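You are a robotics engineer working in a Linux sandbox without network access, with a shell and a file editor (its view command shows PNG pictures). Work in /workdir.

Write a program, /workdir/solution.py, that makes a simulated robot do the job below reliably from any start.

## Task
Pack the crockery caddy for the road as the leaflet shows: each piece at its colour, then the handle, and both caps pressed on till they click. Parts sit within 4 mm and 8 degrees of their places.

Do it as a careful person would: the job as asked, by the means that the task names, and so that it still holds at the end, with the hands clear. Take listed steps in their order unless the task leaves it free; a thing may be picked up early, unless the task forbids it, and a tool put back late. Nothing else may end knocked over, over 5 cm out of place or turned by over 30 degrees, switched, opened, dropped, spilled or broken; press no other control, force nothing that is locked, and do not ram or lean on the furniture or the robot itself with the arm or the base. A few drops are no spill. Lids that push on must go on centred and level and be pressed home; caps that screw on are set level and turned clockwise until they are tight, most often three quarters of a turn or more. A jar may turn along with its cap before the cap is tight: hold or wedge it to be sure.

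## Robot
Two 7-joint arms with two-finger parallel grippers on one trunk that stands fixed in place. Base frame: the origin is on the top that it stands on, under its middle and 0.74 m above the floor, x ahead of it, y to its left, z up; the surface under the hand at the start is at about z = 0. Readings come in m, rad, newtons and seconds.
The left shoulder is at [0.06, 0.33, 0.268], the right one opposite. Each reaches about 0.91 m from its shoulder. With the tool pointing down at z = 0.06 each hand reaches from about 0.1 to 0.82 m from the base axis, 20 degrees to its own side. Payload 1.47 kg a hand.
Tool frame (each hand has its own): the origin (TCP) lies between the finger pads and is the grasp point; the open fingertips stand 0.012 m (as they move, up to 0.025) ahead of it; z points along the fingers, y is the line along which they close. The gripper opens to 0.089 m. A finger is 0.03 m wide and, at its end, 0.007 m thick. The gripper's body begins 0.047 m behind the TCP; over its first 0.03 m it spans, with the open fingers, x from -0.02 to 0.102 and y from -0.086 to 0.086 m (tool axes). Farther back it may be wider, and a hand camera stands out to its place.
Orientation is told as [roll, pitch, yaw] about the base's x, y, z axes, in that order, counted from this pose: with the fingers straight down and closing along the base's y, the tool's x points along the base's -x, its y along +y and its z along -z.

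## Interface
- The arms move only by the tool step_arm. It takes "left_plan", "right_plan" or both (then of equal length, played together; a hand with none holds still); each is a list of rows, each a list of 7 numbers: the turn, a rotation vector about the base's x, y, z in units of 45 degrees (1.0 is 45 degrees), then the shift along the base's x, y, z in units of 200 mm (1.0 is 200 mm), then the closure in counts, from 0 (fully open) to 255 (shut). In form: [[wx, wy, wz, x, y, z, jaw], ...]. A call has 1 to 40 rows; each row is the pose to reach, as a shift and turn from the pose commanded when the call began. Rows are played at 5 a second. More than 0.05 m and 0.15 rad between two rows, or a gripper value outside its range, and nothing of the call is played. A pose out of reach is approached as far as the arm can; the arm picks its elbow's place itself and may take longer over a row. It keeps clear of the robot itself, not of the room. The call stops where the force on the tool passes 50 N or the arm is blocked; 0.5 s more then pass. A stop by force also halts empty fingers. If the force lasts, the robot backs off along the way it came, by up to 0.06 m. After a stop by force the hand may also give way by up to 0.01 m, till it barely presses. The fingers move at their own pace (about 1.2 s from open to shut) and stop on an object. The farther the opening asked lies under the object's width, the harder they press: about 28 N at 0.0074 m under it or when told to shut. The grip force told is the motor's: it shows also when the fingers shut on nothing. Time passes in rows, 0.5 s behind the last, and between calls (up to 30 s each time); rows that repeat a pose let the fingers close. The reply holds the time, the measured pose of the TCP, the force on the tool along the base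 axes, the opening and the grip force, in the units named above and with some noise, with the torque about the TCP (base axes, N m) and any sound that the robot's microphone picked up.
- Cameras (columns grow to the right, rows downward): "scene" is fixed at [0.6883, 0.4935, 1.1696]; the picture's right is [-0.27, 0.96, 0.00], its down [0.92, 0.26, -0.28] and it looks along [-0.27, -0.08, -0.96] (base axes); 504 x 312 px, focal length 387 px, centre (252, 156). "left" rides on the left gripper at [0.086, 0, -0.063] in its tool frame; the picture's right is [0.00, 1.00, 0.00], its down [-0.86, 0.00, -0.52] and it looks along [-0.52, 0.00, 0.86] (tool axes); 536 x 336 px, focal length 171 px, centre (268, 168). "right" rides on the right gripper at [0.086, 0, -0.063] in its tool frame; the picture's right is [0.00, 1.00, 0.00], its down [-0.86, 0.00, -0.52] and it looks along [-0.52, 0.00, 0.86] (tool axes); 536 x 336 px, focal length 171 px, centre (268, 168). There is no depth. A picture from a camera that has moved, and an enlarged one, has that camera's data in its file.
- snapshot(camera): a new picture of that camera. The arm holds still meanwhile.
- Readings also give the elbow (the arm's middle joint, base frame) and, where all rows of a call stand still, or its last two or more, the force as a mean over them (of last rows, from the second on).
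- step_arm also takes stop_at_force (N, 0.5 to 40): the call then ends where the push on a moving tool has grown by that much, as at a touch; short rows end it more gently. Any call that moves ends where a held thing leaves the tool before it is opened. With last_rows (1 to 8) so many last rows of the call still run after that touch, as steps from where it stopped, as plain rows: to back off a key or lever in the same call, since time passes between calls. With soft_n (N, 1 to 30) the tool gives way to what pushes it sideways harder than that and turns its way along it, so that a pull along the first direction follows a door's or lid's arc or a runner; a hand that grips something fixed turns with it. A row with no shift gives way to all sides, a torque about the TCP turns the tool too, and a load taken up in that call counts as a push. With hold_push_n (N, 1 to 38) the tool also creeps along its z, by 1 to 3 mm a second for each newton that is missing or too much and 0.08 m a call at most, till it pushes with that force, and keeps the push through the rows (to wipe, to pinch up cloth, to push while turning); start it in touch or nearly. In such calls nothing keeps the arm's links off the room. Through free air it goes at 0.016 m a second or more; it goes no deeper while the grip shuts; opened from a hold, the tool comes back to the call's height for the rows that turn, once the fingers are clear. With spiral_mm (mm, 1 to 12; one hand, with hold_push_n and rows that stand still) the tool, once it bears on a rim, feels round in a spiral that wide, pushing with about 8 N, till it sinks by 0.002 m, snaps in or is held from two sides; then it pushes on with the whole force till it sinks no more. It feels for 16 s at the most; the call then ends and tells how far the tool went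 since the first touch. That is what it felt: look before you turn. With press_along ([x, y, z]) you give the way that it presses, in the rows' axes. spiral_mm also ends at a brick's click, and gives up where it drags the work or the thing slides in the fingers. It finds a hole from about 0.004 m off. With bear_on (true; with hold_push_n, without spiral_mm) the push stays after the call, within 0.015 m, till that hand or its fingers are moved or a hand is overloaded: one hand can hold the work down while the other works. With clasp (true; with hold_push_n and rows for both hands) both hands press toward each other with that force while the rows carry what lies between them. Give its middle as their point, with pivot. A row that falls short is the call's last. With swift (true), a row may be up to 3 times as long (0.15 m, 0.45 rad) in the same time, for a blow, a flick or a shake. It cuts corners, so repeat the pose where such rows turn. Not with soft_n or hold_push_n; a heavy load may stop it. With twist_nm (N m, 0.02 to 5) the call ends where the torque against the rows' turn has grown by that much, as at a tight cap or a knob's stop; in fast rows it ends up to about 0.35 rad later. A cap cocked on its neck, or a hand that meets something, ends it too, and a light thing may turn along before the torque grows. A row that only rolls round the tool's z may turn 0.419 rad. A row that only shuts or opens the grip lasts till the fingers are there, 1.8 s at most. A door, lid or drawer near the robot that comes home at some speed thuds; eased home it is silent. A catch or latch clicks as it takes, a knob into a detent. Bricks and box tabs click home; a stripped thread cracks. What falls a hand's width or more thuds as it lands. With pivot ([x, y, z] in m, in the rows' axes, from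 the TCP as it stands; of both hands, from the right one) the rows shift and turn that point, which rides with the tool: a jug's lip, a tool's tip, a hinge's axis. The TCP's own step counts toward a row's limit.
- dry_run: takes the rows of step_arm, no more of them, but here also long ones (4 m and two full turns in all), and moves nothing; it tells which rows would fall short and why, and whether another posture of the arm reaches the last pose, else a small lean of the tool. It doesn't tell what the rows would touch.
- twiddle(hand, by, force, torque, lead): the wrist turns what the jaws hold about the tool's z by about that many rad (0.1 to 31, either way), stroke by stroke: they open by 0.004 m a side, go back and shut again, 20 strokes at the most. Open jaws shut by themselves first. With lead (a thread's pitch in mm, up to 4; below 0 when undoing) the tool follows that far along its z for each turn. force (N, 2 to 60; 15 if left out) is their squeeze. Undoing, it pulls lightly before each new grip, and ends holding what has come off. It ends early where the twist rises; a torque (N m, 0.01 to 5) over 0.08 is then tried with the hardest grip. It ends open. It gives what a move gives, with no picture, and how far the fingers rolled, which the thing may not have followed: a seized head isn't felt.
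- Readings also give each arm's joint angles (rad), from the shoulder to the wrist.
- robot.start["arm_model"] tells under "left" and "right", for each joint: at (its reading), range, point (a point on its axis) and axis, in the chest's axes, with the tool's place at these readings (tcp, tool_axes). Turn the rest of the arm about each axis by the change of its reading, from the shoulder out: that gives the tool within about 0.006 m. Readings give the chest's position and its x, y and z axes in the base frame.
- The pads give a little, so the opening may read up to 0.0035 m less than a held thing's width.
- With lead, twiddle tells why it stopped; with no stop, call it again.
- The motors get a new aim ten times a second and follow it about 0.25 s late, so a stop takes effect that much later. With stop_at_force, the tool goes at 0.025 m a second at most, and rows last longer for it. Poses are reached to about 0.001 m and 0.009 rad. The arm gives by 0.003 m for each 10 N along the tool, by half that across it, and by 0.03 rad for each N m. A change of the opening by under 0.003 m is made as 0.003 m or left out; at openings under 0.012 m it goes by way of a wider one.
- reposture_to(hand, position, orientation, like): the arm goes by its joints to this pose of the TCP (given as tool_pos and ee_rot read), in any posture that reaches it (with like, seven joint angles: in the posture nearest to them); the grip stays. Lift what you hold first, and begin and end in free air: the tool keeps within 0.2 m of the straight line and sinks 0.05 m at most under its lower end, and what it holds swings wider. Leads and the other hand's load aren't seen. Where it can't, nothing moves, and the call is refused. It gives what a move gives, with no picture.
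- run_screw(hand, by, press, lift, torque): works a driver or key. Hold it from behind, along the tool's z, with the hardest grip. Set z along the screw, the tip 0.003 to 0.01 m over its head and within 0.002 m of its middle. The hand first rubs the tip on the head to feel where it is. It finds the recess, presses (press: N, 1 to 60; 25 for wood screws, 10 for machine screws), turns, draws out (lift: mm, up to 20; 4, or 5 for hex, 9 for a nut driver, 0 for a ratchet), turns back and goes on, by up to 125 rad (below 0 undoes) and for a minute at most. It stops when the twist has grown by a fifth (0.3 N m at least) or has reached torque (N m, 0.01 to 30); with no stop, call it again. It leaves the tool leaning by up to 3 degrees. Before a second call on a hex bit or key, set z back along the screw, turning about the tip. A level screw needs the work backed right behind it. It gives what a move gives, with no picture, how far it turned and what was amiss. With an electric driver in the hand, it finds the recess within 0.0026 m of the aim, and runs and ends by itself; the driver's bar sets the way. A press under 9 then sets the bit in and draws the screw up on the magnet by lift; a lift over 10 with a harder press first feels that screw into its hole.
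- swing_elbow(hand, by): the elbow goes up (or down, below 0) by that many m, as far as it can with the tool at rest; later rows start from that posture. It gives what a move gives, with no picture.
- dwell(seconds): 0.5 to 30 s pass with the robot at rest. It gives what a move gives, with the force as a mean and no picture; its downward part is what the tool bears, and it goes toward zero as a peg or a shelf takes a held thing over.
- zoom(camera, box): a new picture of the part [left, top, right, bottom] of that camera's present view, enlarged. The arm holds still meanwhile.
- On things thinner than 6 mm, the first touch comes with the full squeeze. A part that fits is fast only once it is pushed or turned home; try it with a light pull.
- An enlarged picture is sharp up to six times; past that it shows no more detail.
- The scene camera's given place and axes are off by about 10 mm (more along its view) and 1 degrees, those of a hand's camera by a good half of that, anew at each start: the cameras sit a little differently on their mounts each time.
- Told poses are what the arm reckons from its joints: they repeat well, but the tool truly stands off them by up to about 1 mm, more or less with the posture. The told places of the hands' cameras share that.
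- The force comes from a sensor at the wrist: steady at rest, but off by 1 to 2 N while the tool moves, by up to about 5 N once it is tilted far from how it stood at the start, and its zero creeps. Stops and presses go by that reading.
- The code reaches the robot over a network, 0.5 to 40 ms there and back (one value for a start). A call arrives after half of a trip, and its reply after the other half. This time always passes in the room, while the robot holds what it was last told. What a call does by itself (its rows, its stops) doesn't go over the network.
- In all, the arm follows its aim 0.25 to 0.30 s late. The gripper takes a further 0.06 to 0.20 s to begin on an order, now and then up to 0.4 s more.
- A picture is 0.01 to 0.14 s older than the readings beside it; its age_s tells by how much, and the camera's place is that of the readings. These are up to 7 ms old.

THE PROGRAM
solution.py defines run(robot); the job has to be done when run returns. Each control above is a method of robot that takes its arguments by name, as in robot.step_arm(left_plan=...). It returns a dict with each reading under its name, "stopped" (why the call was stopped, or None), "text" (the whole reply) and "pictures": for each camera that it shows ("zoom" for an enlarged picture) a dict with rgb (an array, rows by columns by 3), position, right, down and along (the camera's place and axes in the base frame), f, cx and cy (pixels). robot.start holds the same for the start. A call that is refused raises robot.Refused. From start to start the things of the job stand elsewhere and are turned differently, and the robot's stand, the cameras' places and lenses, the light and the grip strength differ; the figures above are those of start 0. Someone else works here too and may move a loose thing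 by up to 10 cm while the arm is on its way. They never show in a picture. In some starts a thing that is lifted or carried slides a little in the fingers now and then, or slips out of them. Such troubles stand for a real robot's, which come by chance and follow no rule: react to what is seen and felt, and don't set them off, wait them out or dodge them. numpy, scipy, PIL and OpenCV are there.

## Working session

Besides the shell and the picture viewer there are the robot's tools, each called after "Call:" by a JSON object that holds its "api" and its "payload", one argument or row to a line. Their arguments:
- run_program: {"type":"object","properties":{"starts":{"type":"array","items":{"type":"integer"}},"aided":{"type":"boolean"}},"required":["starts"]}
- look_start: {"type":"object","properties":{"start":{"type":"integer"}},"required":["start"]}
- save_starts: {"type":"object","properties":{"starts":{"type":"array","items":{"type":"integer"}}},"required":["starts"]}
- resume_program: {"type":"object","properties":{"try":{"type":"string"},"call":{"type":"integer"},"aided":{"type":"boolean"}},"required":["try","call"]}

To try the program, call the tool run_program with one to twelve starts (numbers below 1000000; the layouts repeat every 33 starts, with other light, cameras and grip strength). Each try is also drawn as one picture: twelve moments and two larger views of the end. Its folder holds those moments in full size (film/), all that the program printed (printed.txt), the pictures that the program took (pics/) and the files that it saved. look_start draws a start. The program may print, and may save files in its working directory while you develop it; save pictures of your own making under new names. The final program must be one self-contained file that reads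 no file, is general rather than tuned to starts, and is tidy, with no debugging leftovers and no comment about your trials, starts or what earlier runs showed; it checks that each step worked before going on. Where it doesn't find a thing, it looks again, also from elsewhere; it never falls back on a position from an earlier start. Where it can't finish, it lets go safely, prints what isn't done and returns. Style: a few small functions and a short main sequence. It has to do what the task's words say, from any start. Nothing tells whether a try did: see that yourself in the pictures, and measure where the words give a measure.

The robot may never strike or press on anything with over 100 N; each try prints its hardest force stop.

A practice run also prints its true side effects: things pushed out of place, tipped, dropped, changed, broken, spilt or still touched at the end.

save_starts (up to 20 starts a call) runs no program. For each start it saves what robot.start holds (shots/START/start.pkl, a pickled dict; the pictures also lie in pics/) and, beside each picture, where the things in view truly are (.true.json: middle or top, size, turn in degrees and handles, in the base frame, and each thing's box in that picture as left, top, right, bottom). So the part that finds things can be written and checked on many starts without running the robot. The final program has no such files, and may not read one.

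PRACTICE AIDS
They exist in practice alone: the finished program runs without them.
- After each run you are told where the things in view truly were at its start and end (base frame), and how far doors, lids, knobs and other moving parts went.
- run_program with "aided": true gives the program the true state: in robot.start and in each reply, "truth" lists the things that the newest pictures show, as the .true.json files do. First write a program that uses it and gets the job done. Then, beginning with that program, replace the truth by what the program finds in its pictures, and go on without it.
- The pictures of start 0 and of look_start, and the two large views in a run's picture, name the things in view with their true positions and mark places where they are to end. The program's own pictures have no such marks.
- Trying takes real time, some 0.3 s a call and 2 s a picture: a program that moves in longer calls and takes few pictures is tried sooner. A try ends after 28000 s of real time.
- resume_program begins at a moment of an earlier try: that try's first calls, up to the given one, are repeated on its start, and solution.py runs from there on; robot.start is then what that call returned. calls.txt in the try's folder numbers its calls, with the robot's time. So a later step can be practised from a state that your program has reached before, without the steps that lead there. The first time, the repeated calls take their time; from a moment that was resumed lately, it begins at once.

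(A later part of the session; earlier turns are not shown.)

Call:
{"api": "run_program", "payload": {
  "starts": [871940,2000,2003,2006,2009,2012,2015,2018,2021,2024,2027,2030]
}}

```text
start 871940: the program ran to its end; ended at 1566 s after 1295 calls; force stops 0; side effects: none; picture: runs/031_start871940/film.png
truly, at the start (base frame, m): red picnic plate middle [0.2, 0.036, 0.089], turned 94.0 degrees; red picnic cup middle [0.185, 0.556, 0.043], turned 63.0 degrees; red egg cup middle [0.449, 0.076, 0.019], turned -102.0 degrees; red picnic spoon middle [0.542, 0.428, 0.073], turned 178.0 degrees; yellow picnic plate middle [0.205, -0.036, 0.089], turned 94.0 degrees; yellow picnic cup middle [0.181, 0.654, 0.043], turned 164.0 degrees; yellow egg cup middle [0.413, 0.0, 0.019], turned -125.0 degrees; yellow picnic spoon middle [0.426, 0.783, 0.073], turned 140.0 degrees; green picnic plate middle [0.197, 0.072, 0.089], turned 94.0 degrees; green picnic cup middle [0.257, 0.775, 0.043], turned 67.0 degrees; green egg cup middle [0.442, -0.154, 0.019], turned 17.0 degrees; green picnic spoon middle [0.512, 0.508, 0.073], turned -60.0 degrees; blue picnic plate middle [0.203, 0.0, 0.089], turned 94.0 degrees; blue picnic cup middle [0.344, 0.549, 0.043], turned 111.0 degrees; blue egg cup middle [0.262, -0.125, 0.019], turned 158.0 degrees; blue picnic spoon middle [0.468, 0.709, 0.073], turned -83.0 degrees
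truly, at the end (base frame, m): red picnic plate middle [0.269, 0.244, 0.092], turned 178.0 degrees; red picnic cup middle [0.22, 0.175, 0.051], turned -83.0 degrees; red egg cup middle [0.424, 0.175, 0.027], turned -20.0 degrees; red picnic spoon middle [0.378, 0.245, 0.081], turned 90.0 degrees; yellow picnic plate middle [0.269, 0.28, 0.092], turned 178.0 degrees; yellow picnic cup middle [0.294, 0.174, 0.051], turned 153.0 degrees; yellow egg cup middle [0.365, 0.176, 0.027], turned -129.0 degrees; yellow picnic spoon middle [0.378, 0.281, 0.081], turned 90.0 degrees; green picnic plate middle [0.269, 0.316, 0.092], turned 178.0 degrees; green picnic cup middle [0.293, 0.426, 0.051], turned 13.0 degrees; green egg cup middle [0.366, 0.425, 0.027], turned -22.0 degrees; green picnic spoon middle [0.379, 0.318, 0.081], turned 90.0 degrees; blue picnic plate middle [0.269, 0.352, 0.092], turned 178.0 degrees; blue picnic cup middle [0.22, 0.426, 0.051], turned 95.0 degrees; blue egg cup middle [0.423, 0.424, 0.027], turned -146.0 degrees; blue picnic spoon middle [0.379, 0.354, 0.081], turned 91.0 degrees
salt pot: it slipped out of the fingers
not done: nothing

start 2000: the program ran to its end; ended at 1164 s after 923 calls; force stops 0; side effects: none; picture: runs/031_start2000/film.png
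truly, at the start (base frame, m): red picnic plate middle [0.196, 0.001, 0.089], turned 90.0 degrees; red picnic cup middle [0.285, 0.835, 0.043], turned 173.0 degrees; red egg cup middle [0.488, -0.095, 0.019], turned -100.0 degrees; red picnic spoon middle [0.365, 0.626, 0.073], turned 154.0 degrees; yellow picnic plate middle [0.195, -0.071, 0.089], turned 90.0 degrees; yellow picnic cup middle [0.519, 0.619, 0.043], turned -46.0 degrees; yellow egg cup middle [0.333, -0.006, 0.019], turned -52.0 degrees; yellow picnic spoon middle [0.178, 0.701, 0.073], turned -162.0 degrees; green picnic plate middle [0.196, 0.037, 0.089], turned 90.0 degrees; green picnic cup middle [0.284, 0.625, 0.043], turned 21.0 degrees; green egg cup middle [0.47, 0.074, 0.019], turned -49.0 degrees; green picnic spoon middle [0.477, 0.714, 0.073], turned -9.0 degrees; blue picnic plate middle [0.196, -0.035, 0.089], turned 90.0 degrees; blue picnic cup middle [0.241, 0.524, 0.043], turned 126.0 degrees; blue egg cup middle [0.5, 0.164, 0.019], turned 75.0 degrees; blue picnic spoon middle [0.336, 0.533, 0.073], turned -119.0 degrees
truly, at the end (base frame, m): red picnic plate middle [0.268, 0.244, 0.092], turned 179.0 degrees; red picnic cup middle [0.219, 0.174, 0.051], turned 75.0 degrees; red egg cup middle [0.423, 0.175, 0.027], turned -153.0 degrees; red picnic spoon middle [0.379, 0.246, 0.081], turned 91.0 degrees; yellow picnic plate middle [0.267, 0.28, 0.092], turned 172.0 degrees; yellow picnic cup middle [0.294, 0.175, 0.051], turned -48.0 degrees; yellow egg cup middle [0.366, 0.175, 0.027], turned -61.0 degrees; yellow picnic spoon middle [0.377, 0.283, 0.081], turned 90.0 degrees; green picnic plate middle [0.268, 0.318, 0.092], turned -171.0 degrees; green picnic cup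 middle [0.293, 0.426, 0.051], turned -52.0 degrees; green egg cup middle [0.366, 0.425, 0.027], turned 48.0 degrees; green picnic spoon middle [0.379, 0.318, 0.081], turned 91.0 degrees; blue picnic plate middle [0.267, 0.352, 0.092], turned 175.0 degrees; blue picnic cup middle [0.219, 0.426, 0.051], turned 87.0 degrees; blue egg cup middle [0.423, 0.425, 0.027], turned 90.0 degrees; blue picnic spoon middle [0.378, 0.355, 0.081], turned 91.0 degrees
not done: nothing

start 2003: the program ran to its end; ended at 1648 s after 1381 calls; force stops 0; side effects: none; picture: runs/031_start2003/film.png
truly, at the start (base frame, m): red picnic plate middle [0.237, 0.02, 0.089], turned 105.0 degrees; red picnic cup middle [0.171, 0.562, 0.043], turned 86.0 degrees; red egg cup middle [0.083, -0.076, 0.019], turned 129.0 degrees; red picnic spoon middle [0.236, 0.609, 0.073], turned -27.0 degrees; yellow picnic plate middle [0.255, -0.05, 0.089], turned 105.0 degrees; yellow picnic cup middle [0.425, 0.746, 0.043], turned 177.0 degrees; yellow egg cup middle [0.447, 0.148, 0.019], turned 71.0 degrees; yellow picnic spoon middle [0.241, 0.5, 0.073], turned 132.0 degrees; green picnic plate middle [0.228, 0.055, 0.089], turned 105.0 degrees; green picnic cup middle [0.285, 0.815, 0.043], turned -64.0 degrees; green egg cup middle [0.439, -0.11, 0.019], turned -72.0 degrees; green picnic spoon middle [0.19, 0.497, 0.073], turned 66.0 degrees; blue picnic plate middle [0.246, -0.015, 0.089], turned 105.0 degrees; blue picnic cup middle [0.156, 0.664, 0.043], turned -108.0 degrees; blue egg cup middle [0.364, -0.167, 0.019], turned -171.0 degrees; blue picnic spoon middle [0.346, 0.497, 0.073], turned -65.0 degrees
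truly, at the end (base frame, m): red picnic plate middle [0.224, 0.232, 0.092], turned 170.0 degrees; red picnic cup middle [0.171, 0.166, 0.051], turned -161.0 degrees; red egg cup middle [0.375, 0.152, 0.027], turned 155.0 degrees; red picnic spoon middle [0.335, 0.226, 0.081], turned 86.0 degrees; yellow picnic plate middle [0.227, 0.268, 0.092], turned 170.0 degrees; yellow picnic cup middle [0.244, 0.162, 0.051], turned 43.0 degrees; yellow egg cup middle [0.318, 0.156, 0.027], turned 59.0 degrees; yellow picnic spoon middle [0.339, 0.262, 0.081], turned 86.0 degrees; green picnic plate middle [0.231, 0.304, 0.092], turned 170.0 degrees; green picnic cup middle [0.264, 0.411, 0.051], turned -11.0 degrees; green egg cup middle [0.335, 0.405, 0.027], turned -99.0 degrees; green picnic spoon middle [0.341, 0.298, 0.081], turned 86.0 degrees; blue picnic plate middle [0.233, 0.34, 0.092], turned 168.0 degrees; blue picnic cup middle [0.19, 0.418, 0.051], turned -176.0 degrees; blue egg cup middle [0.392, 0.402, 0.027], turned -98.0 degrees; blue picnic spoon middle [0.344, 0.334, 0.081], turned 85.0 degrees
blue cup: there is no room to set it down
blue cup: the robot refused a move (it found no way there; nothing moved)
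blue cup: the robot refused a move (it found no way there; nothing moved)
blue cup: there is no room to set it down
not done: nothing

start 2006: the program ran to its end; ended at 1200 s after 940 calls; force stops 0; side effects: none; picture: runs/031_start2006/film.png
truly, at the start (base frame, m): red picnic plate middle [0.207, -0.014, 0.089], turned 79.0 degrees; red picnic cup middle [0.463, 0.777, 0.043], turned -168.0 degrees; red egg cup middle [0.413, -0.059, 0.019], turned -127.0 degrees; red picnic spoon middle [0.383, 0.72, 0.073], turned -58.0 degrees; yellow picnic plate middle [0.194, -0.085, 0.089], turned 79.0 degrees; yellow picnic cup middle [0.329, 0.634, 0.043], turned -61.0 degrees; yellow egg cup middle [0.407, 0.068, 0.019], turned 128.0 degrees; yellow picnic spoon middle [0.465, 0.505, 0.073], turned 147.0 degrees; green picnic plate middle [0.214, 0.021, 0.089], turned 79.0 degrees; green picnic cup middle [0.182, 0.638, 0.043], turned 173.0 degrees; green egg cup middle [0.324, -0.156, 0.019], turned 6.0 degrees; green picnic spoon middle [0.51, 0.701, 0.073], turned -58.0 degrees; blue picnic plate middle [0.201, -0.049, 0.089], turned 79.0 degrees; blue picnic cup middle [0.298, 0.831, 0.043], turned 19.0 degrees; blue egg cup middle [0.512, -0.067, 0.019], turned -71.0 degrees; blue picnic spoon middle [0.242, 0.747, 0.073], turned -72.0 degrees
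truly, at the end (base frame, m): red picnic plate middle [0.269, 0.244, 0.092], turned 177.0 degrees; red picnic cup middle [0.218, 0.175, 0.051], turned 9.0 degrees; red egg cup middle [0.413, -0.059, 0.019], turned -127.0 degrees; red picnic spoon middle [0.383, 0.72, 0.073], turned -58.0 degrees; yellow picnic plate middle [0.268, 0.28, 0.092], turned 179.0 degrees; yellow picnic cup middle [0.294, 0.174, 0.051], turned -2.0 degrees; yellow egg cup middle [0.407, 0.068, 0.019], turned 128.0 degrees; yellow picnic spoon middle [0.465, 0.505, 0.073], turned 147.0 degrees; green picnic plate middle [0.269, 0.316, 0.092], turned 179.0 degrees; green picnic cup middle [0.292, 0.425, 0.051], turned -120.0 degrees; green egg cup middle [0.324, -0.156, 0.019], turned 6.0 degrees; green picnic spoon middle [0.51, 0.701, 0.073], turned -58.0 degrees; blue picnic plate middle [0.267, 0.352, 0.092], turned 179.0 degrees; blue picnic cup middle [0.218, 0.425, 0.051], turned 0.0 degrees; blue egg cup middle [0.512, -0.067, 0.019], turned -71.0 degrees; blue picnic spoon middle [0.242, 0.747, 0.073], turned -72.0 degrees
a lookout is out of reach: there is no free way for the arm
a lookout is out of reach: there is no free way for the arm
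blue plate: it does not sit right
a lookout is out of reach: there is no free way for the arm
a lookout is out of reach: there is no free way for the arm
a lookout is out of reach: there is no free way for the arm
a lookout is out of reach: there is no free way for the arm
red cup: it does not sit right
yellow cup: it does not sit right
a lookout is out of reach: there is no free way for the arm
a lookout is out of reach: there is no free way for the arm
red cup: it does not sit right
yellow cup: it does not sit right
a lookout is out of reach: there is no free way for the arm
a lookout is out of reach: there is no free way for the arm
red cup: it does not sit right
yellow cup: it does not sit right
a lookout is out of reach: there is no free way for the arm
a lookout is out of reach: there is no free way for the arm
red cup: it does not sit right
yellow cup: it does not sit right
a lookout is out of reach: there is no free way for the arm
a lookout is out of reach: there is no free way for the arm
red cup: it does not sit right
yellow cup: it does not sit right
a lookout is out of reach: there is no free way for the arm
a lookout is out of reach: there is no free way for the arm
red cup: it does not sit right
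yellow cup: it does not sit right
a step could not be finished
not done: red cup, yellow cup, red egg cup, yellow egg cup, green egg cup, blue egg cup, red spoon, yellow spoon, green spoon, blue spoon, salt pot, handle, right cap, left cap

start 2009: the program ran to its end; ended at 1222 s after 974 calls; force stops 0; side effects: none; picture: runs/031_start2009/film.png
truly, at the start (base frame, m): red picnic plate middle [0.202, 0.036, 0.089], turned 75.0 degrees; red picnic cup middle [0.35, 0.711, 0.043], turned 15.0 degrees; red egg cup middle [0.362, 0.034, 0.019], turned 124.0 degrees; red picnic spoon middle [0.295, 0.778, 0.073], turned 43.0 degrees; yellow picnic plate middle [0.183, -0.034, 0.089], turned 75.0 degrees; yellow picnic cup middle [0.449, 0.775, 0.043], turned -106.0 degrees; yellow egg cup middle [0.136, -0.13, 0.019], turned 75.0 degrees; yellow picnic spoon middle [0.23, 0.573, 0.073], turned 162.0 degrees; green picnic plate middle [0.211, 0.071, 0.089], turned 75.0 degrees; green picnic cup middle [0.269, 0.841, 0.043], turned -3.0 degrees; green egg cup middle [0.241, -0.21, 0.019], turned 27.0 degrees; green picnic spoon middle [0.173, 0.557, 0.073], turned 38.0 degrees; blue picnic plate middle [0.192, 0.001, 0.089], turned 75.0 degrees; blue picnic cup middle [0.501, 0.609, 0.043], turned -92.0 degrees; blue egg cup middle [0.489, 0.03, 0.019], turned -133.0 degrees; blue picnic spoon middle [0.348, 0.522, 0.073], turned -9.0 degrees
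truly, at the end (base frame, m): red picnic plate middle [0.267, 0.244, 0.092], turned 179.0 degrees; red picnic cup middle [0.218, 0.174, 0.051], turned -27.0 degrees; red egg cup middle [0.424, 0.175, 0.027], turned 119.0 degrees; red picnic spoon middle [0.379, 0.247, 0.081], turned 91.0 degrees; yellow picnic plate middle [0.267, 0.28, 0.092], turned 178.0 degrees; yellow picnic cup middle [0.294, 0.174, 0.051], turned -102.0 degrees; yellow egg cup middle [0.366, 0.175, 0.027], turned 56.0 degrees; yellow picnic spoon middle [0.379, 0.283, 0.081], turned 90.0 degrees; green picnic plate middle [0.267, 0.317, 0.092], turned -176.0 degrees; green picnic cup middle [0.293, 0.426, 0.051], turned -106.0 degrees; green egg cup middle [0.366, 0.425, 0.027], turned 3.0 degrees; green picnic spoon middle [0.379, 0.317, 0.081], turned 90.0 degrees; blue picnic plate middle [0.266, 0.352, 0.092], turned 179.0 degrees; blue picnic cup middle [0.219, 0.427, 0.051], turned 39.0 degrees; blue egg cup middle [0.424, 0.425, 0.027], turned -75.0 degrees; blue picnic spoon middle [0.378, 0.354, 0.081], turned 90.0 degrees
red plate: it does not sit right
not done: nothing

start 2012: the program ran to its end; ended at 1202 s after 974 calls; force stops 0; side effects: none; picture: runs/031_start2012/film.png
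truly, at the start (base frame, m): red picnic plate middle [0.212, 0.037, 0.089], turned 102.0 degrees; red picnic cup middle [0.237, 0.56, 0.043], turned 5.0 degrees; red egg cup middle [0.501, -0.129, 0.019], turned 25.0 degrees; red picnic spoon middle [0.092, 0.529, 0.073], turned 34.0 degrees; yellow picnic plate middle [0.227, -0.034, 0.089], turned 102.0 degrees; yellow picnic cup middle [0.33, 0.546, 0.043], turned -20.0 degrees; yellow egg cup middle [0.247, -0.187, 0.019], turned 155.0 degrees; yellow picnic spoon middle [0.252, 0.756, 0.073], turned -154.0 degrees; green picnic plate middle [0.205, 0.072, 0.089], turned 102.0 degrees; green picnic cup middle [0.514, 0.595, 0.043], turned -124.0 degrees; green egg cup middle [0.416, -0.019, 0.019], turned -27.0 degrees; green picnic spoon middle [0.393, 0.727, 0.073], turned 180.0 degrees; blue picnic plate middle [0.219, 0.001, 0.089], turned 102.0 degrees; blue picnic cup middle [0.288, 0.676, 0.043], turned 11.0 degrees; blue egg cup middle [0.38, -0.113, 0.019], turned -96.0 degrees; blue picnic spoon middle [0.484, 0.766, 0.073], turned -143.0 degrees
truly, at the end (base frame, m): red picnic plate middle [0.267, 0.244, 0.092], turned 178.0 degrees; red picnic cup middle [0.219, 0.176, 0.051], turned 125.0 degrees; red egg cup middle [0.423, 0.175, 0.027], turned 4.0 degrees; red picnic spoon middle [0.379, 0.246, 0.081], turned 90.0 degrees; yellow picnic plate middle [0.268, 0.28, 0.092], turned 178.0 degrees; yellow picnic cup middle [0.294, 0.175, 0.051], turned -12.0 degrees; yellow egg cup middle [0.365, 0.175, 0.027], turned 151.0 degrees; yellow picnic spoon middle [0.378, 0.282, 0.081], turned 90.0 degrees; green picnic plate middle [0.269, 0.316, 0.092], turned 179.0 degrees; green picnic cup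 middle [0.293, 0.425, 0.051], turned -58.0 degrees; green egg cup middle [0.365, 0.425, 0.027], turned -43.0 degrees; green picnic spoon middle [0.378, 0.319, 0.081], turned 90.0 degrees; blue picnic plate middle [0.269, 0.352, 0.092], turned 178.0 degrees; blue picnic cup middle [0.219, 0.426, 0.051], turned -118.0 degrees; blue egg cup middle [0.424, 0.426, 0.027], turned -46.0 degrees; blue picnic spoon middle [0.379, 0.354, 0.081], turned 90.0 degrees
green plate: it does not sit right
not done: nothing

start 2015: the program ran to its end; ended at 1260 s after 969 calls; force stops 0; side effects: none; picture: runs/031_start2015/film.png
truly, at the start (base frame, m): red picnic plate middle [0.226, 0.003, 0.089], turned 96.0 degrees; red picnic cup middle [0.268, 0.558, 0.043], turned 92.0 degrees; red egg cup middle [0.468, -0.103, 0.019], turned -129.0 degrees; red picnic spoon middle [0.215, 0.732, 0.073], turned -178.0 degrees; yellow picnic plate middle [0.233, -0.069, 0.089], turned 96.0 degrees; yellow picnic cup middle [0.447, 0.768, 0.043], turned 41.0 degrees; yellow egg cup middle [0.441, -0.002, 0.019], turned -68.0 degrees; green picnic plate middle [0.223, 0.039, 0.089], turned 96.0 degrees; green picnic cup middle [0.521, 0.557, 0.043], turned 43.0 degrees; green egg cup middle [0.391, 0.077, 0.019], turned 103.0 degrees; green picnic spoon middle [0.396, 0.632, 0.073], turned 147.0 degrees; blue picnic plate middle [0.23, -0.033, 0.089], turned 96.0 degrees; blue picnic cup middle [0.353, 0.757, 0.043], turned -172.0 degrees; blue egg cup middle [0.339, -0.198, 0.019], turned -15.0 degrees; blue picnic spoon middle [0.205, 0.854, 0.073], turned -14.0 degrees; salt pot middle [0.269, 0.669, 0.031], turned 167.0 degrees
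truly, at the end (base frame, m): red picnic plate middle [0.269, 0.244, 0.092], turned 179.0 degrees; red picnic cup middle [0.219, 0.175, 0.051], turned -46.0 degrees; red egg cup middle [0.423, 0.174, 0.027], turned -60.0 degrees; red picnic spoon middle [0.379, 0.246, 0.081], turned 90.0 degrees; yellow picnic plate middle [0.269, 0.28, 0.092], turned 179.0 degrees; yellow picnic cup middle [0.293, 0.176, 0.051], turned 24.0 degrees; yellow egg cup middle [0.364, 0.175, 0.027], turned -50.0 degrees; yellow picnic spoon middle [0.379, 0.282, 0.081], turned 90.0 degrees; green picnic plate middle [0.269, 0.316, 0.092], turned 179.0 degrees; green picnic cup middle [0.292, 0.425, 0.051], turned 119.0 degrees; green egg cup middle [0.366, 0.425, 0.027], turned -174.0 degrees; green picnic spoon middle [0.379, 0.319, 0.081], turned 91.0 degrees; blue picnic plate middle [0.269, 0.352, 0.092], turned 179.0 degrees; blue picnic cup middle [0.219, 0.424, 0.051], turned 128.0 degrees; blue egg cup middle [0.422, 0.425, 0.027], turned 51.0 degrees; blue picnic spoon middle [0.379, 0.354, 0.081], turned 90.0 degrees
not done: nothing

start 2018: the program ran to its end; ended at 1214 s after 944 calls; force stops 0; side effects: none; picture: runs/031_start2018/film.png
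truly, at the start (base frame, m): red picnic plate middle [0.165, 0.007, 0.089], turned 108.0 degrees; red picnic cup middle [0.239, 0.698, 0.043], turned -106.0 degrees; red egg cup middle [0.355, -0.008, 0.019], turned -32.0 degrees; red picnic spoon middle [0.333, 0.503, 0.073], turned 49.0 degrees; yellow picnic plate middle [0.186, -0.062, 0.089], turned 108.0 degrees; yellow picnic cup middle [0.251, 0.519, 0.043], turned 18.0 degrees; yellow egg cup middle [0.406, -0.118, 0.019], turned -140.0 degrees; yellow picnic spoon middle [0.404, 0.741, 0.073], turned -171.0 degrees; green picnic plate middle [0.154, 0.041, 0.089], turned 108.0 degrees; green picnic cup middle [0.335, 0.64, 0.043], turned -18.0 degrees; green egg cup middle [0.432, 0.003, 0.019], turned 27.0 degrees; green picnic spoon middle [0.337, 0.556, 0.073], turned -148.0 degrees; blue picnic plate middle [0.175, -0.027, 0.089], turned 108.0 degrees; blue picnic cup middle [0.489, 0.779, 0.043], turned 124.0 degrees; blue egg cup middle [0.433, 0.078, 0.019], turned 180.0 degrees; blue picnic spoon middle [0.324, 0.761, 0.073], turned 98.0 degrees
truly, at the end (base frame, m): red picnic plate middle [0.267, 0.244, 0.092], turned 178.0 degrees; red picnic cup middle [0.219, 0.176, 0.051], turned -3.0 degrees; red egg cup middle [0.424, 0.175, 0.027], turned -58.0 degrees; red picnic spoon middle [0.379, 0.246, 0.081], turned 91.0 degrees; yellow picnic plate middle [0.268, 0.28, 0.092], turned 178.0 degrees; yellow picnic cup middle [0.294, 0.175, 0.051], turned -142.0 degrees; yellow egg cup middle [0.366, 0.174, 0.027], turned -155.0 degrees; yellow picnic spoon middle [0.379, 0.282, 0.081], turned 90.0 degrees; green picnic plate middle [0.268, 0.317, 0.092], turned 179.0 degrees; green picnic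 cup middle [0.294, 0.426, 0.051], turned -12.0 degrees; green egg cup middle [0.366, 0.425, 0.027], turned 110.0 degrees; green picnic spoon middle [0.377, 0.318, 0.081], turned 90.0 degrees; blue picnic plate middle [0.267, 0.352, 0.092], turned 179.0 degrees; blue picnic cup middle [0.219, 0.426, 0.051], turned -83.0 degrees; blue egg cup middle [0.424, 0.426, 0.027], turned -85.0 degrees; blue picnic spoon middle [0.379, 0.354, 0.081], turned 90.0 degrees
not done: nothing

start 2021: the program ran to its end; ended at 1234 s after 975 calls; force stops 0; side effects: none; picture: runs/031_start2021/film.png
truly, at the start (base frame, m): red picnic plate middle [0.291, 0.051, 0.089], turned 88.0 degrees; red picnic cup middle [0.222, 0.645, 0.043], turned -57.0 degrees; red egg cup middle [0.49, 0.144, 0.019], turned -178.0 degrees; red picnic spoon middle [0.181, 0.499, 0.073], turned 149.0 degrees; yellow picnic plate middle [0.288, -0.021, 0.089], turned 88.0 degrees; yellow picnic cup middle [0.339, 0.626, 0.043], turned -10.0 degrees; yellow egg cup middle [0.371, -0.219, 0.019], turned 83.0 degrees; yellow picnic spoon middle [0.457, 0.673, 0.073], turned 156.0 degrees; green picnic plate middle [0.292, 0.087, 0.089], turned 88.0 degrees; green picnic cup middle [0.3, 0.539, 0.043], turned 80.0 degrees; green egg cup middle [0.426, -0.117, 0.019], turned 47.0 degrees; green picnic spoon middle [0.345, 0.709, 0.073], turned 5.0 degrees; blue picnic plate middle [0.289, 0.015, 0.089], turned 88.0 degrees; blue picnic cup middle [0.25, 0.841, 0.043], turned -165.0 degrees; blue egg cup middle [0.441, -0.045, 0.019], turned 106.0 degrees; blue picnic spoon middle [0.468, 0.753, 0.073], turned -8.0 degrees
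truly, at the end (base frame, m): red picnic plate middle [0.269, 0.244, 0.092], turned 179.0 degrees; red picnic cup middle [0.219, 0.175, 0.051], turned 69.0 degrees; red egg cup middle [0.424, 0.175, 0.027], turned 172.0 degrees; red picnic spoon middle [0.379, 0.246, 0.081], turned 90.0 degrees; yellow picnic plate middle [0.27, 0.28, 0.092], turned 179.0 degrees; yellow picnic cup middle [0.292, 0.175, 0.051], turned 27.0 degrees; yellow egg cup middle [0.366, 0.176, 0.027], turned 56.0 degrees; yellow picnic spoon middle [0.379, 0.282, 0.081], turned 90.0 degrees; green picnic plate middle [0.269, 0.316, 0.092], turned 179.0 degrees; green picnic cup middle [0.295, 0.425, 0.051], turned 123.0 degrees; green egg cup middle [0.366, 0.426, 0.027], turned -180.0 degrees; green picnic spoon middle [0.378, 0.318, 0.081], turned 91.0 degrees; blue picnic plate middle [0.268, 0.352, 0.092], turned 179.0 degrees; blue picnic cup middle [0.22, 0.426, 0.051], turned -92.0 degrees; blue egg cup middle [0.424, 0.425, 0.027], turned 128.0 degrees; blue picnic spoon middle [0.378, 0.355, 0.081], turned 91.0 degrees
not done: nothing

start 2024: the program ran to its end; ended at 1188 s after 941 calls; force stops 0; side effects: none; picture: runs/031_start2024/film.png
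truly, at the start (base frame, m): red picnic plate middle [0.2, -0.008, 0.089], turned 69.0 degrees; red picnic cup middle [0.205, 0.647, 0.043], turned -124.0 degrees; red egg cup middle [0.497, 0.022, 0.019], turned 172.0 degrees; red picnic spoon middle [0.505, 0.7, 0.073], turned -8.0 degrees; yellow picnic plate middle [0.173, -0.075, 0.089], turned 69.0 degrees; yellow picnic cup middle [0.328, 0.763, 0.043], turned 32.0 degrees; yellow egg cup middle [0.496, -0.174, 0.019], turned -141.0 degrees; yellow picnic spoon middle [0.256, 0.507, 0.073], turned 20.0 degrees; green picnic plate middle [0.213, 0.025, 0.089], turned 69.0 degrees; green picnic cup middle [0.122, 0.44, 0.043], turned 6.0 degrees; green egg cup middle [0.282, -0.209, 0.019], turned 163.0 degrees; green picnic spoon middle [0.491, 0.497, 0.073], turned 113.0 degrees; blue picnic plate middle [0.187, -0.042, 0.089], turned 69.0 degrees; blue picnic cup middle [0.305, 0.649, 0.043], turned -24.0 degrees; blue egg cup middle [0.351, 0.009, 0.019], turned 88.0 degrees; blue picnic spoon middle [0.272, 0.561, 0.073], turned 2.0 degrees
truly, at the end (base frame, m): red picnic plate middle [0.269, 0.244, 0.092], turned 175.0 degrees; red picnic cup middle [0.219, 0.174, 0.051], turned 8.0 degrees; red egg cup middle [0.424, 0.176, 0.027], turned 87.0 degrees; red picnic spoon middle [0.378, 0.246, 0.081], turned 90.0 degrees; yellow picnic plate middle [0.269, 0.28, 0.092], turned 179.0 degrees; yellow picnic cup middle [0.293, 0.176, 0.051], turned -14.0 degrees; yellow egg cup middle [0.366, 0.176, 0.027], turned 133.0 degrees; yellow picnic spoon middle [0.378, 0.281, 0.081], turned 90.0 degrees; green picnic plate middle [0.27, 0.316, 0.092], turned 179.0 degrees; green picnic cup middle [0.293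, 0.426, 0.051], turned -28.0 degrees; green egg cup middle [0.365, 0.425, 0.027], turned 177.0 degrees; green picnic spoon middle [0.379, 0.318, 0.081], turned 90.0 degrees; blue picnic plate middle [0.269, 0.352, 0.092], turned 178.0 degrees; blue picnic cup middle [0.22, 0.426, 0.051], turned 29.0 degrees; blue egg cup middle [0.424, 0.425, 0.027], turned 112.0 degrees; blue picnic spoon middle [0.378, 0.355, 0.081], turned 90.0 degrees
not done: nothing

start 2027: the program ran to its end; ended at 1298 s after 1075 calls; force stops 0; side effects: none; picture: runs/031_start2027/film.png
truly, at the start (base frame, m): red picnic plate middle [0.2, 0.036, 0.089], turned 94.0 degrees; red picnic cup middle [0.185, 0.556, 0.043], turned 63.0 degrees; red egg cup middle [0.449, 0.076, 0.019], turned -102.0 degrees; red picnic spoon middle [0.542, 0.428, 0.073], turned 178.0 degrees; yellow picnic plate middle [0.205, -0.036, 0.089], turned 94.0 degrees; yellow picnic cup middle [0.181, 0.654, 0.043], turned 164.0 degrees; yellow egg cup middle [0.413, 0.0, 0.019], turned -125.0 degrees; yellow picnic spoon middle [0.426, 0.783, 0.073], turned 140.0 degrees; green picnic plate middle [0.197, 0.072, 0.089], turned 94.0 degrees; green picnic cup middle [0.257, 0.775, 0.043], turned 67.0 degrees; green egg cup middle [0.442, -0.154, 0.019], turned 17.0 degrees; green picnic spoon middle [0.512, 0.508, 0.073], turned -60.0 degrees; blue picnic plate middle [0.203, 0.0, 0.089], turned 94.0 degrees; blue picnic cup middle [0.344, 0.549, 0.043], turned 111.0 degrees; blue egg cup middle [0.262, -0.125, 0.019], turned 158.0 degrees; blue picnic spoon middle [0.468, 0.709, 0.073], turned -83.0 degrees
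truly, at the end (base frame, m): red picnic plate middle [0.268, 0.244, 0.092], turned 178.0 degrees; red picnic cup middle [0.22, 0.174, 0.051], turned -93.0 degrees; red egg cup middle [0.424, 0.174, 0.027], turned -19.0 degrees; red picnic spoon middle [0.379, 0.247, 0.081], turned 90.0 degrees; yellow picnic plate middle [0.269, 0.28, 0.092], turned 178.0 degrees; yellow picnic cup middle [0.293, 0.174, 0.051], turned 154.0 degrees; yellow egg cup middle [0.366, 0.175, 0.027], turned -136.0 degrees; yellow picnic spoon middle [0.379, 0.282, 0.081], turned 90.0 degrees; green picnic plate middle [0.27, 0.316, 0.092], turned 178.0 degrees; green picnic cup middle [0.294, 0.426, 0.051], turned 13.0 degrees; green egg cup middle [0.366, 0.425, 0.027], turned -13.0 degrees; green picnic spoon middle [0.379, 0.318, 0.081], turned 90.0 degrees; blue picnic plate middle [0.27, 0.352, 0.092], turned 178.0 degrees; blue picnic cup middle [0.219, 0.425, 0.051], turned 98.0 degrees; blue egg cup middle [0.423, 0.425, 0.027], turned -135.0 degrees; blue picnic spoon middle [0.379, 0.354, 0.081], turned 90.0 degrees
red plate: it slipped out of the fingers
red plate: it does not sit right
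not done: nothing

start 2030: the program ran to its end; ended at 1217 s after 954 calls; force stops 0; side effects: none; picture: runs/031_start2030/film.png
truly, at the start (base frame, m): red picnic plate middle [0.265, 0.009, 0.089], turned 100.0 degrees; red egg cup middle [0.489, -0.168, 0.019], turned 52.0 degrees; red picnic spoon middle [0.529, 0.328, 0.073], turned 175.0 degrees; yellow picnic plate middle [0.276, -0.062, 0.089], turned 100.0 degrees; yellow picnic cup middle [0.293, 0.845, 0.043], turned 75.0 degrees; yellow egg cup middle [0.423, -0.01, 0.019], turned 171.0 degrees; yellow picnic spoon middle [0.461, 0.724, 0.073], turned -79.0 degrees; green picnic plate middle [0.259, 0.044, 0.089], turned 100.0 degrees; green picnic cup middle [0.189, 0.541, 0.043], turned -10.0 degrees; green egg cup middle [0.404, 0.075, 0.019], turned -104.0 degrees; green picnic spoon middle [0.268, 0.599, 0.073], turned 24.0 degrees; blue picnic plate middle [0.271, -0.027, 0.089], turned 100.0 degrees; blue picnic cup middle [0.344, 0.632, 0.043], turned 66.0 degrees; blue egg cup middle [0.505, 0.09, 0.019], turned 64.0 degrees; blue picnic spoon middle [0.401, 0.731, 0.073], turned -163.0 degrees; salt pot middle [0.302, 0.517, 0.031], turned 71.0 degrees
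truly, at the end (base frame, m): red picnic plate middle [0.268, 0.244, 0.092], turned 178.0 degrees; red picnic cup middle [0.219, 0.174, 0.051], turned -160.0 degrees; red egg cup middle [0.423, 0.174, 0.027], turned 112.0 degrees; red picnic spoon middle [0.379, 0.246, 0.081], turned 90.0 degrees; yellow picnic plate middle [0.269, 0.28, 0.092], turned 179.0 degrees; yellow picnic cup middle [0.293, 0.176, 0.051], turned 23.0 degrees; yellow egg cup middle [0.366, 0.174, 0.027], turned 179.0 degrees; yellow picnic spoon middle [0.379, 0.282, 0.081], turned 90.0 degrees; green picnic plate middle [0.269, 0.316, 0.092], turned 179.0 degrees; green picnic cup middle [0.293, 0.425, 0.051], turned -103.0 degrees; green egg cup middle [0.365, 0.425, 0.027], turned -56.0 degrees; green picnic spoon middle [0.379, 0.318, 0.081], turned 90.0 degrees; blue picnic plate middle [0.268, 0.352, 0.092], turned 178.0 degrees; blue picnic cup middle [0.22, 0.425, 0.051], turned -167.0 degrees; blue egg cup middle [0.423, 0.425, 0.027], turned 118.0 degrees; blue picnic spoon middle [0.378, 0.354, 0.081], turned 90.0 degrees
not done: nothing
```

```bash
cd /workdir && ls runs/031_start2006 && cat runs/031_start2006/printed.txt | head -50 && ls runs/031_start2006/pics | wc -l && diff -r src src_031 && echo same
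```

```text
calls.txt
film
film.png
pics
printed.txt
solution.py
a lookout is out of reach: there is no free way for the arm
a lookout is out of reach: there is no free way for the arm
blue plate: it does not sit right
a lookout is out of reach: there is no free way for the arm
a lookout is out of reach: there is no free way for the arm
a lookout is out of reach: there is no free way for the arm
a lookout is out of reach: there is no free way for the arm
red cup: it does not sit right
yellow cup: it does not sit right
a lookout is out of reach: there is no free way for the arm
a lookout is out of reach: there is no free way for the arm
red cup: it does not sit right
yellow cup: it does not sit right
a lookout is out of reach: there is no free way for the arm
a lookout is out of reach: there is no free way for the arm
red cup: it does not sit right
yellow cup: it does not sit right
a lookout is out of reach: there is no free way for the arm
a lookout is out of reach: there is no free way for the arm
red cup: it does not sit right
yellow cup: it does not sit right
a lookout is out of reach: there is no free way for the arm
a lookout is out of reach: there is no free way for the arm
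red cup: it does not sit right
yellow cup: it does not sit right
a lookout is out of reach: there is no free way for the arm
a lookout is out of reach: there is no free way for the arm
red cup: it does not sit right
yellow cup: it does not sit right
a step could not be finished
not done: red cup, yellow cup, red egg cup, yellow egg cup, green egg cup, blue egg cup, red spoon, yellow spoon, green spoon, blue spoon, salt pot, handle, right cap, left cap
938
same
```

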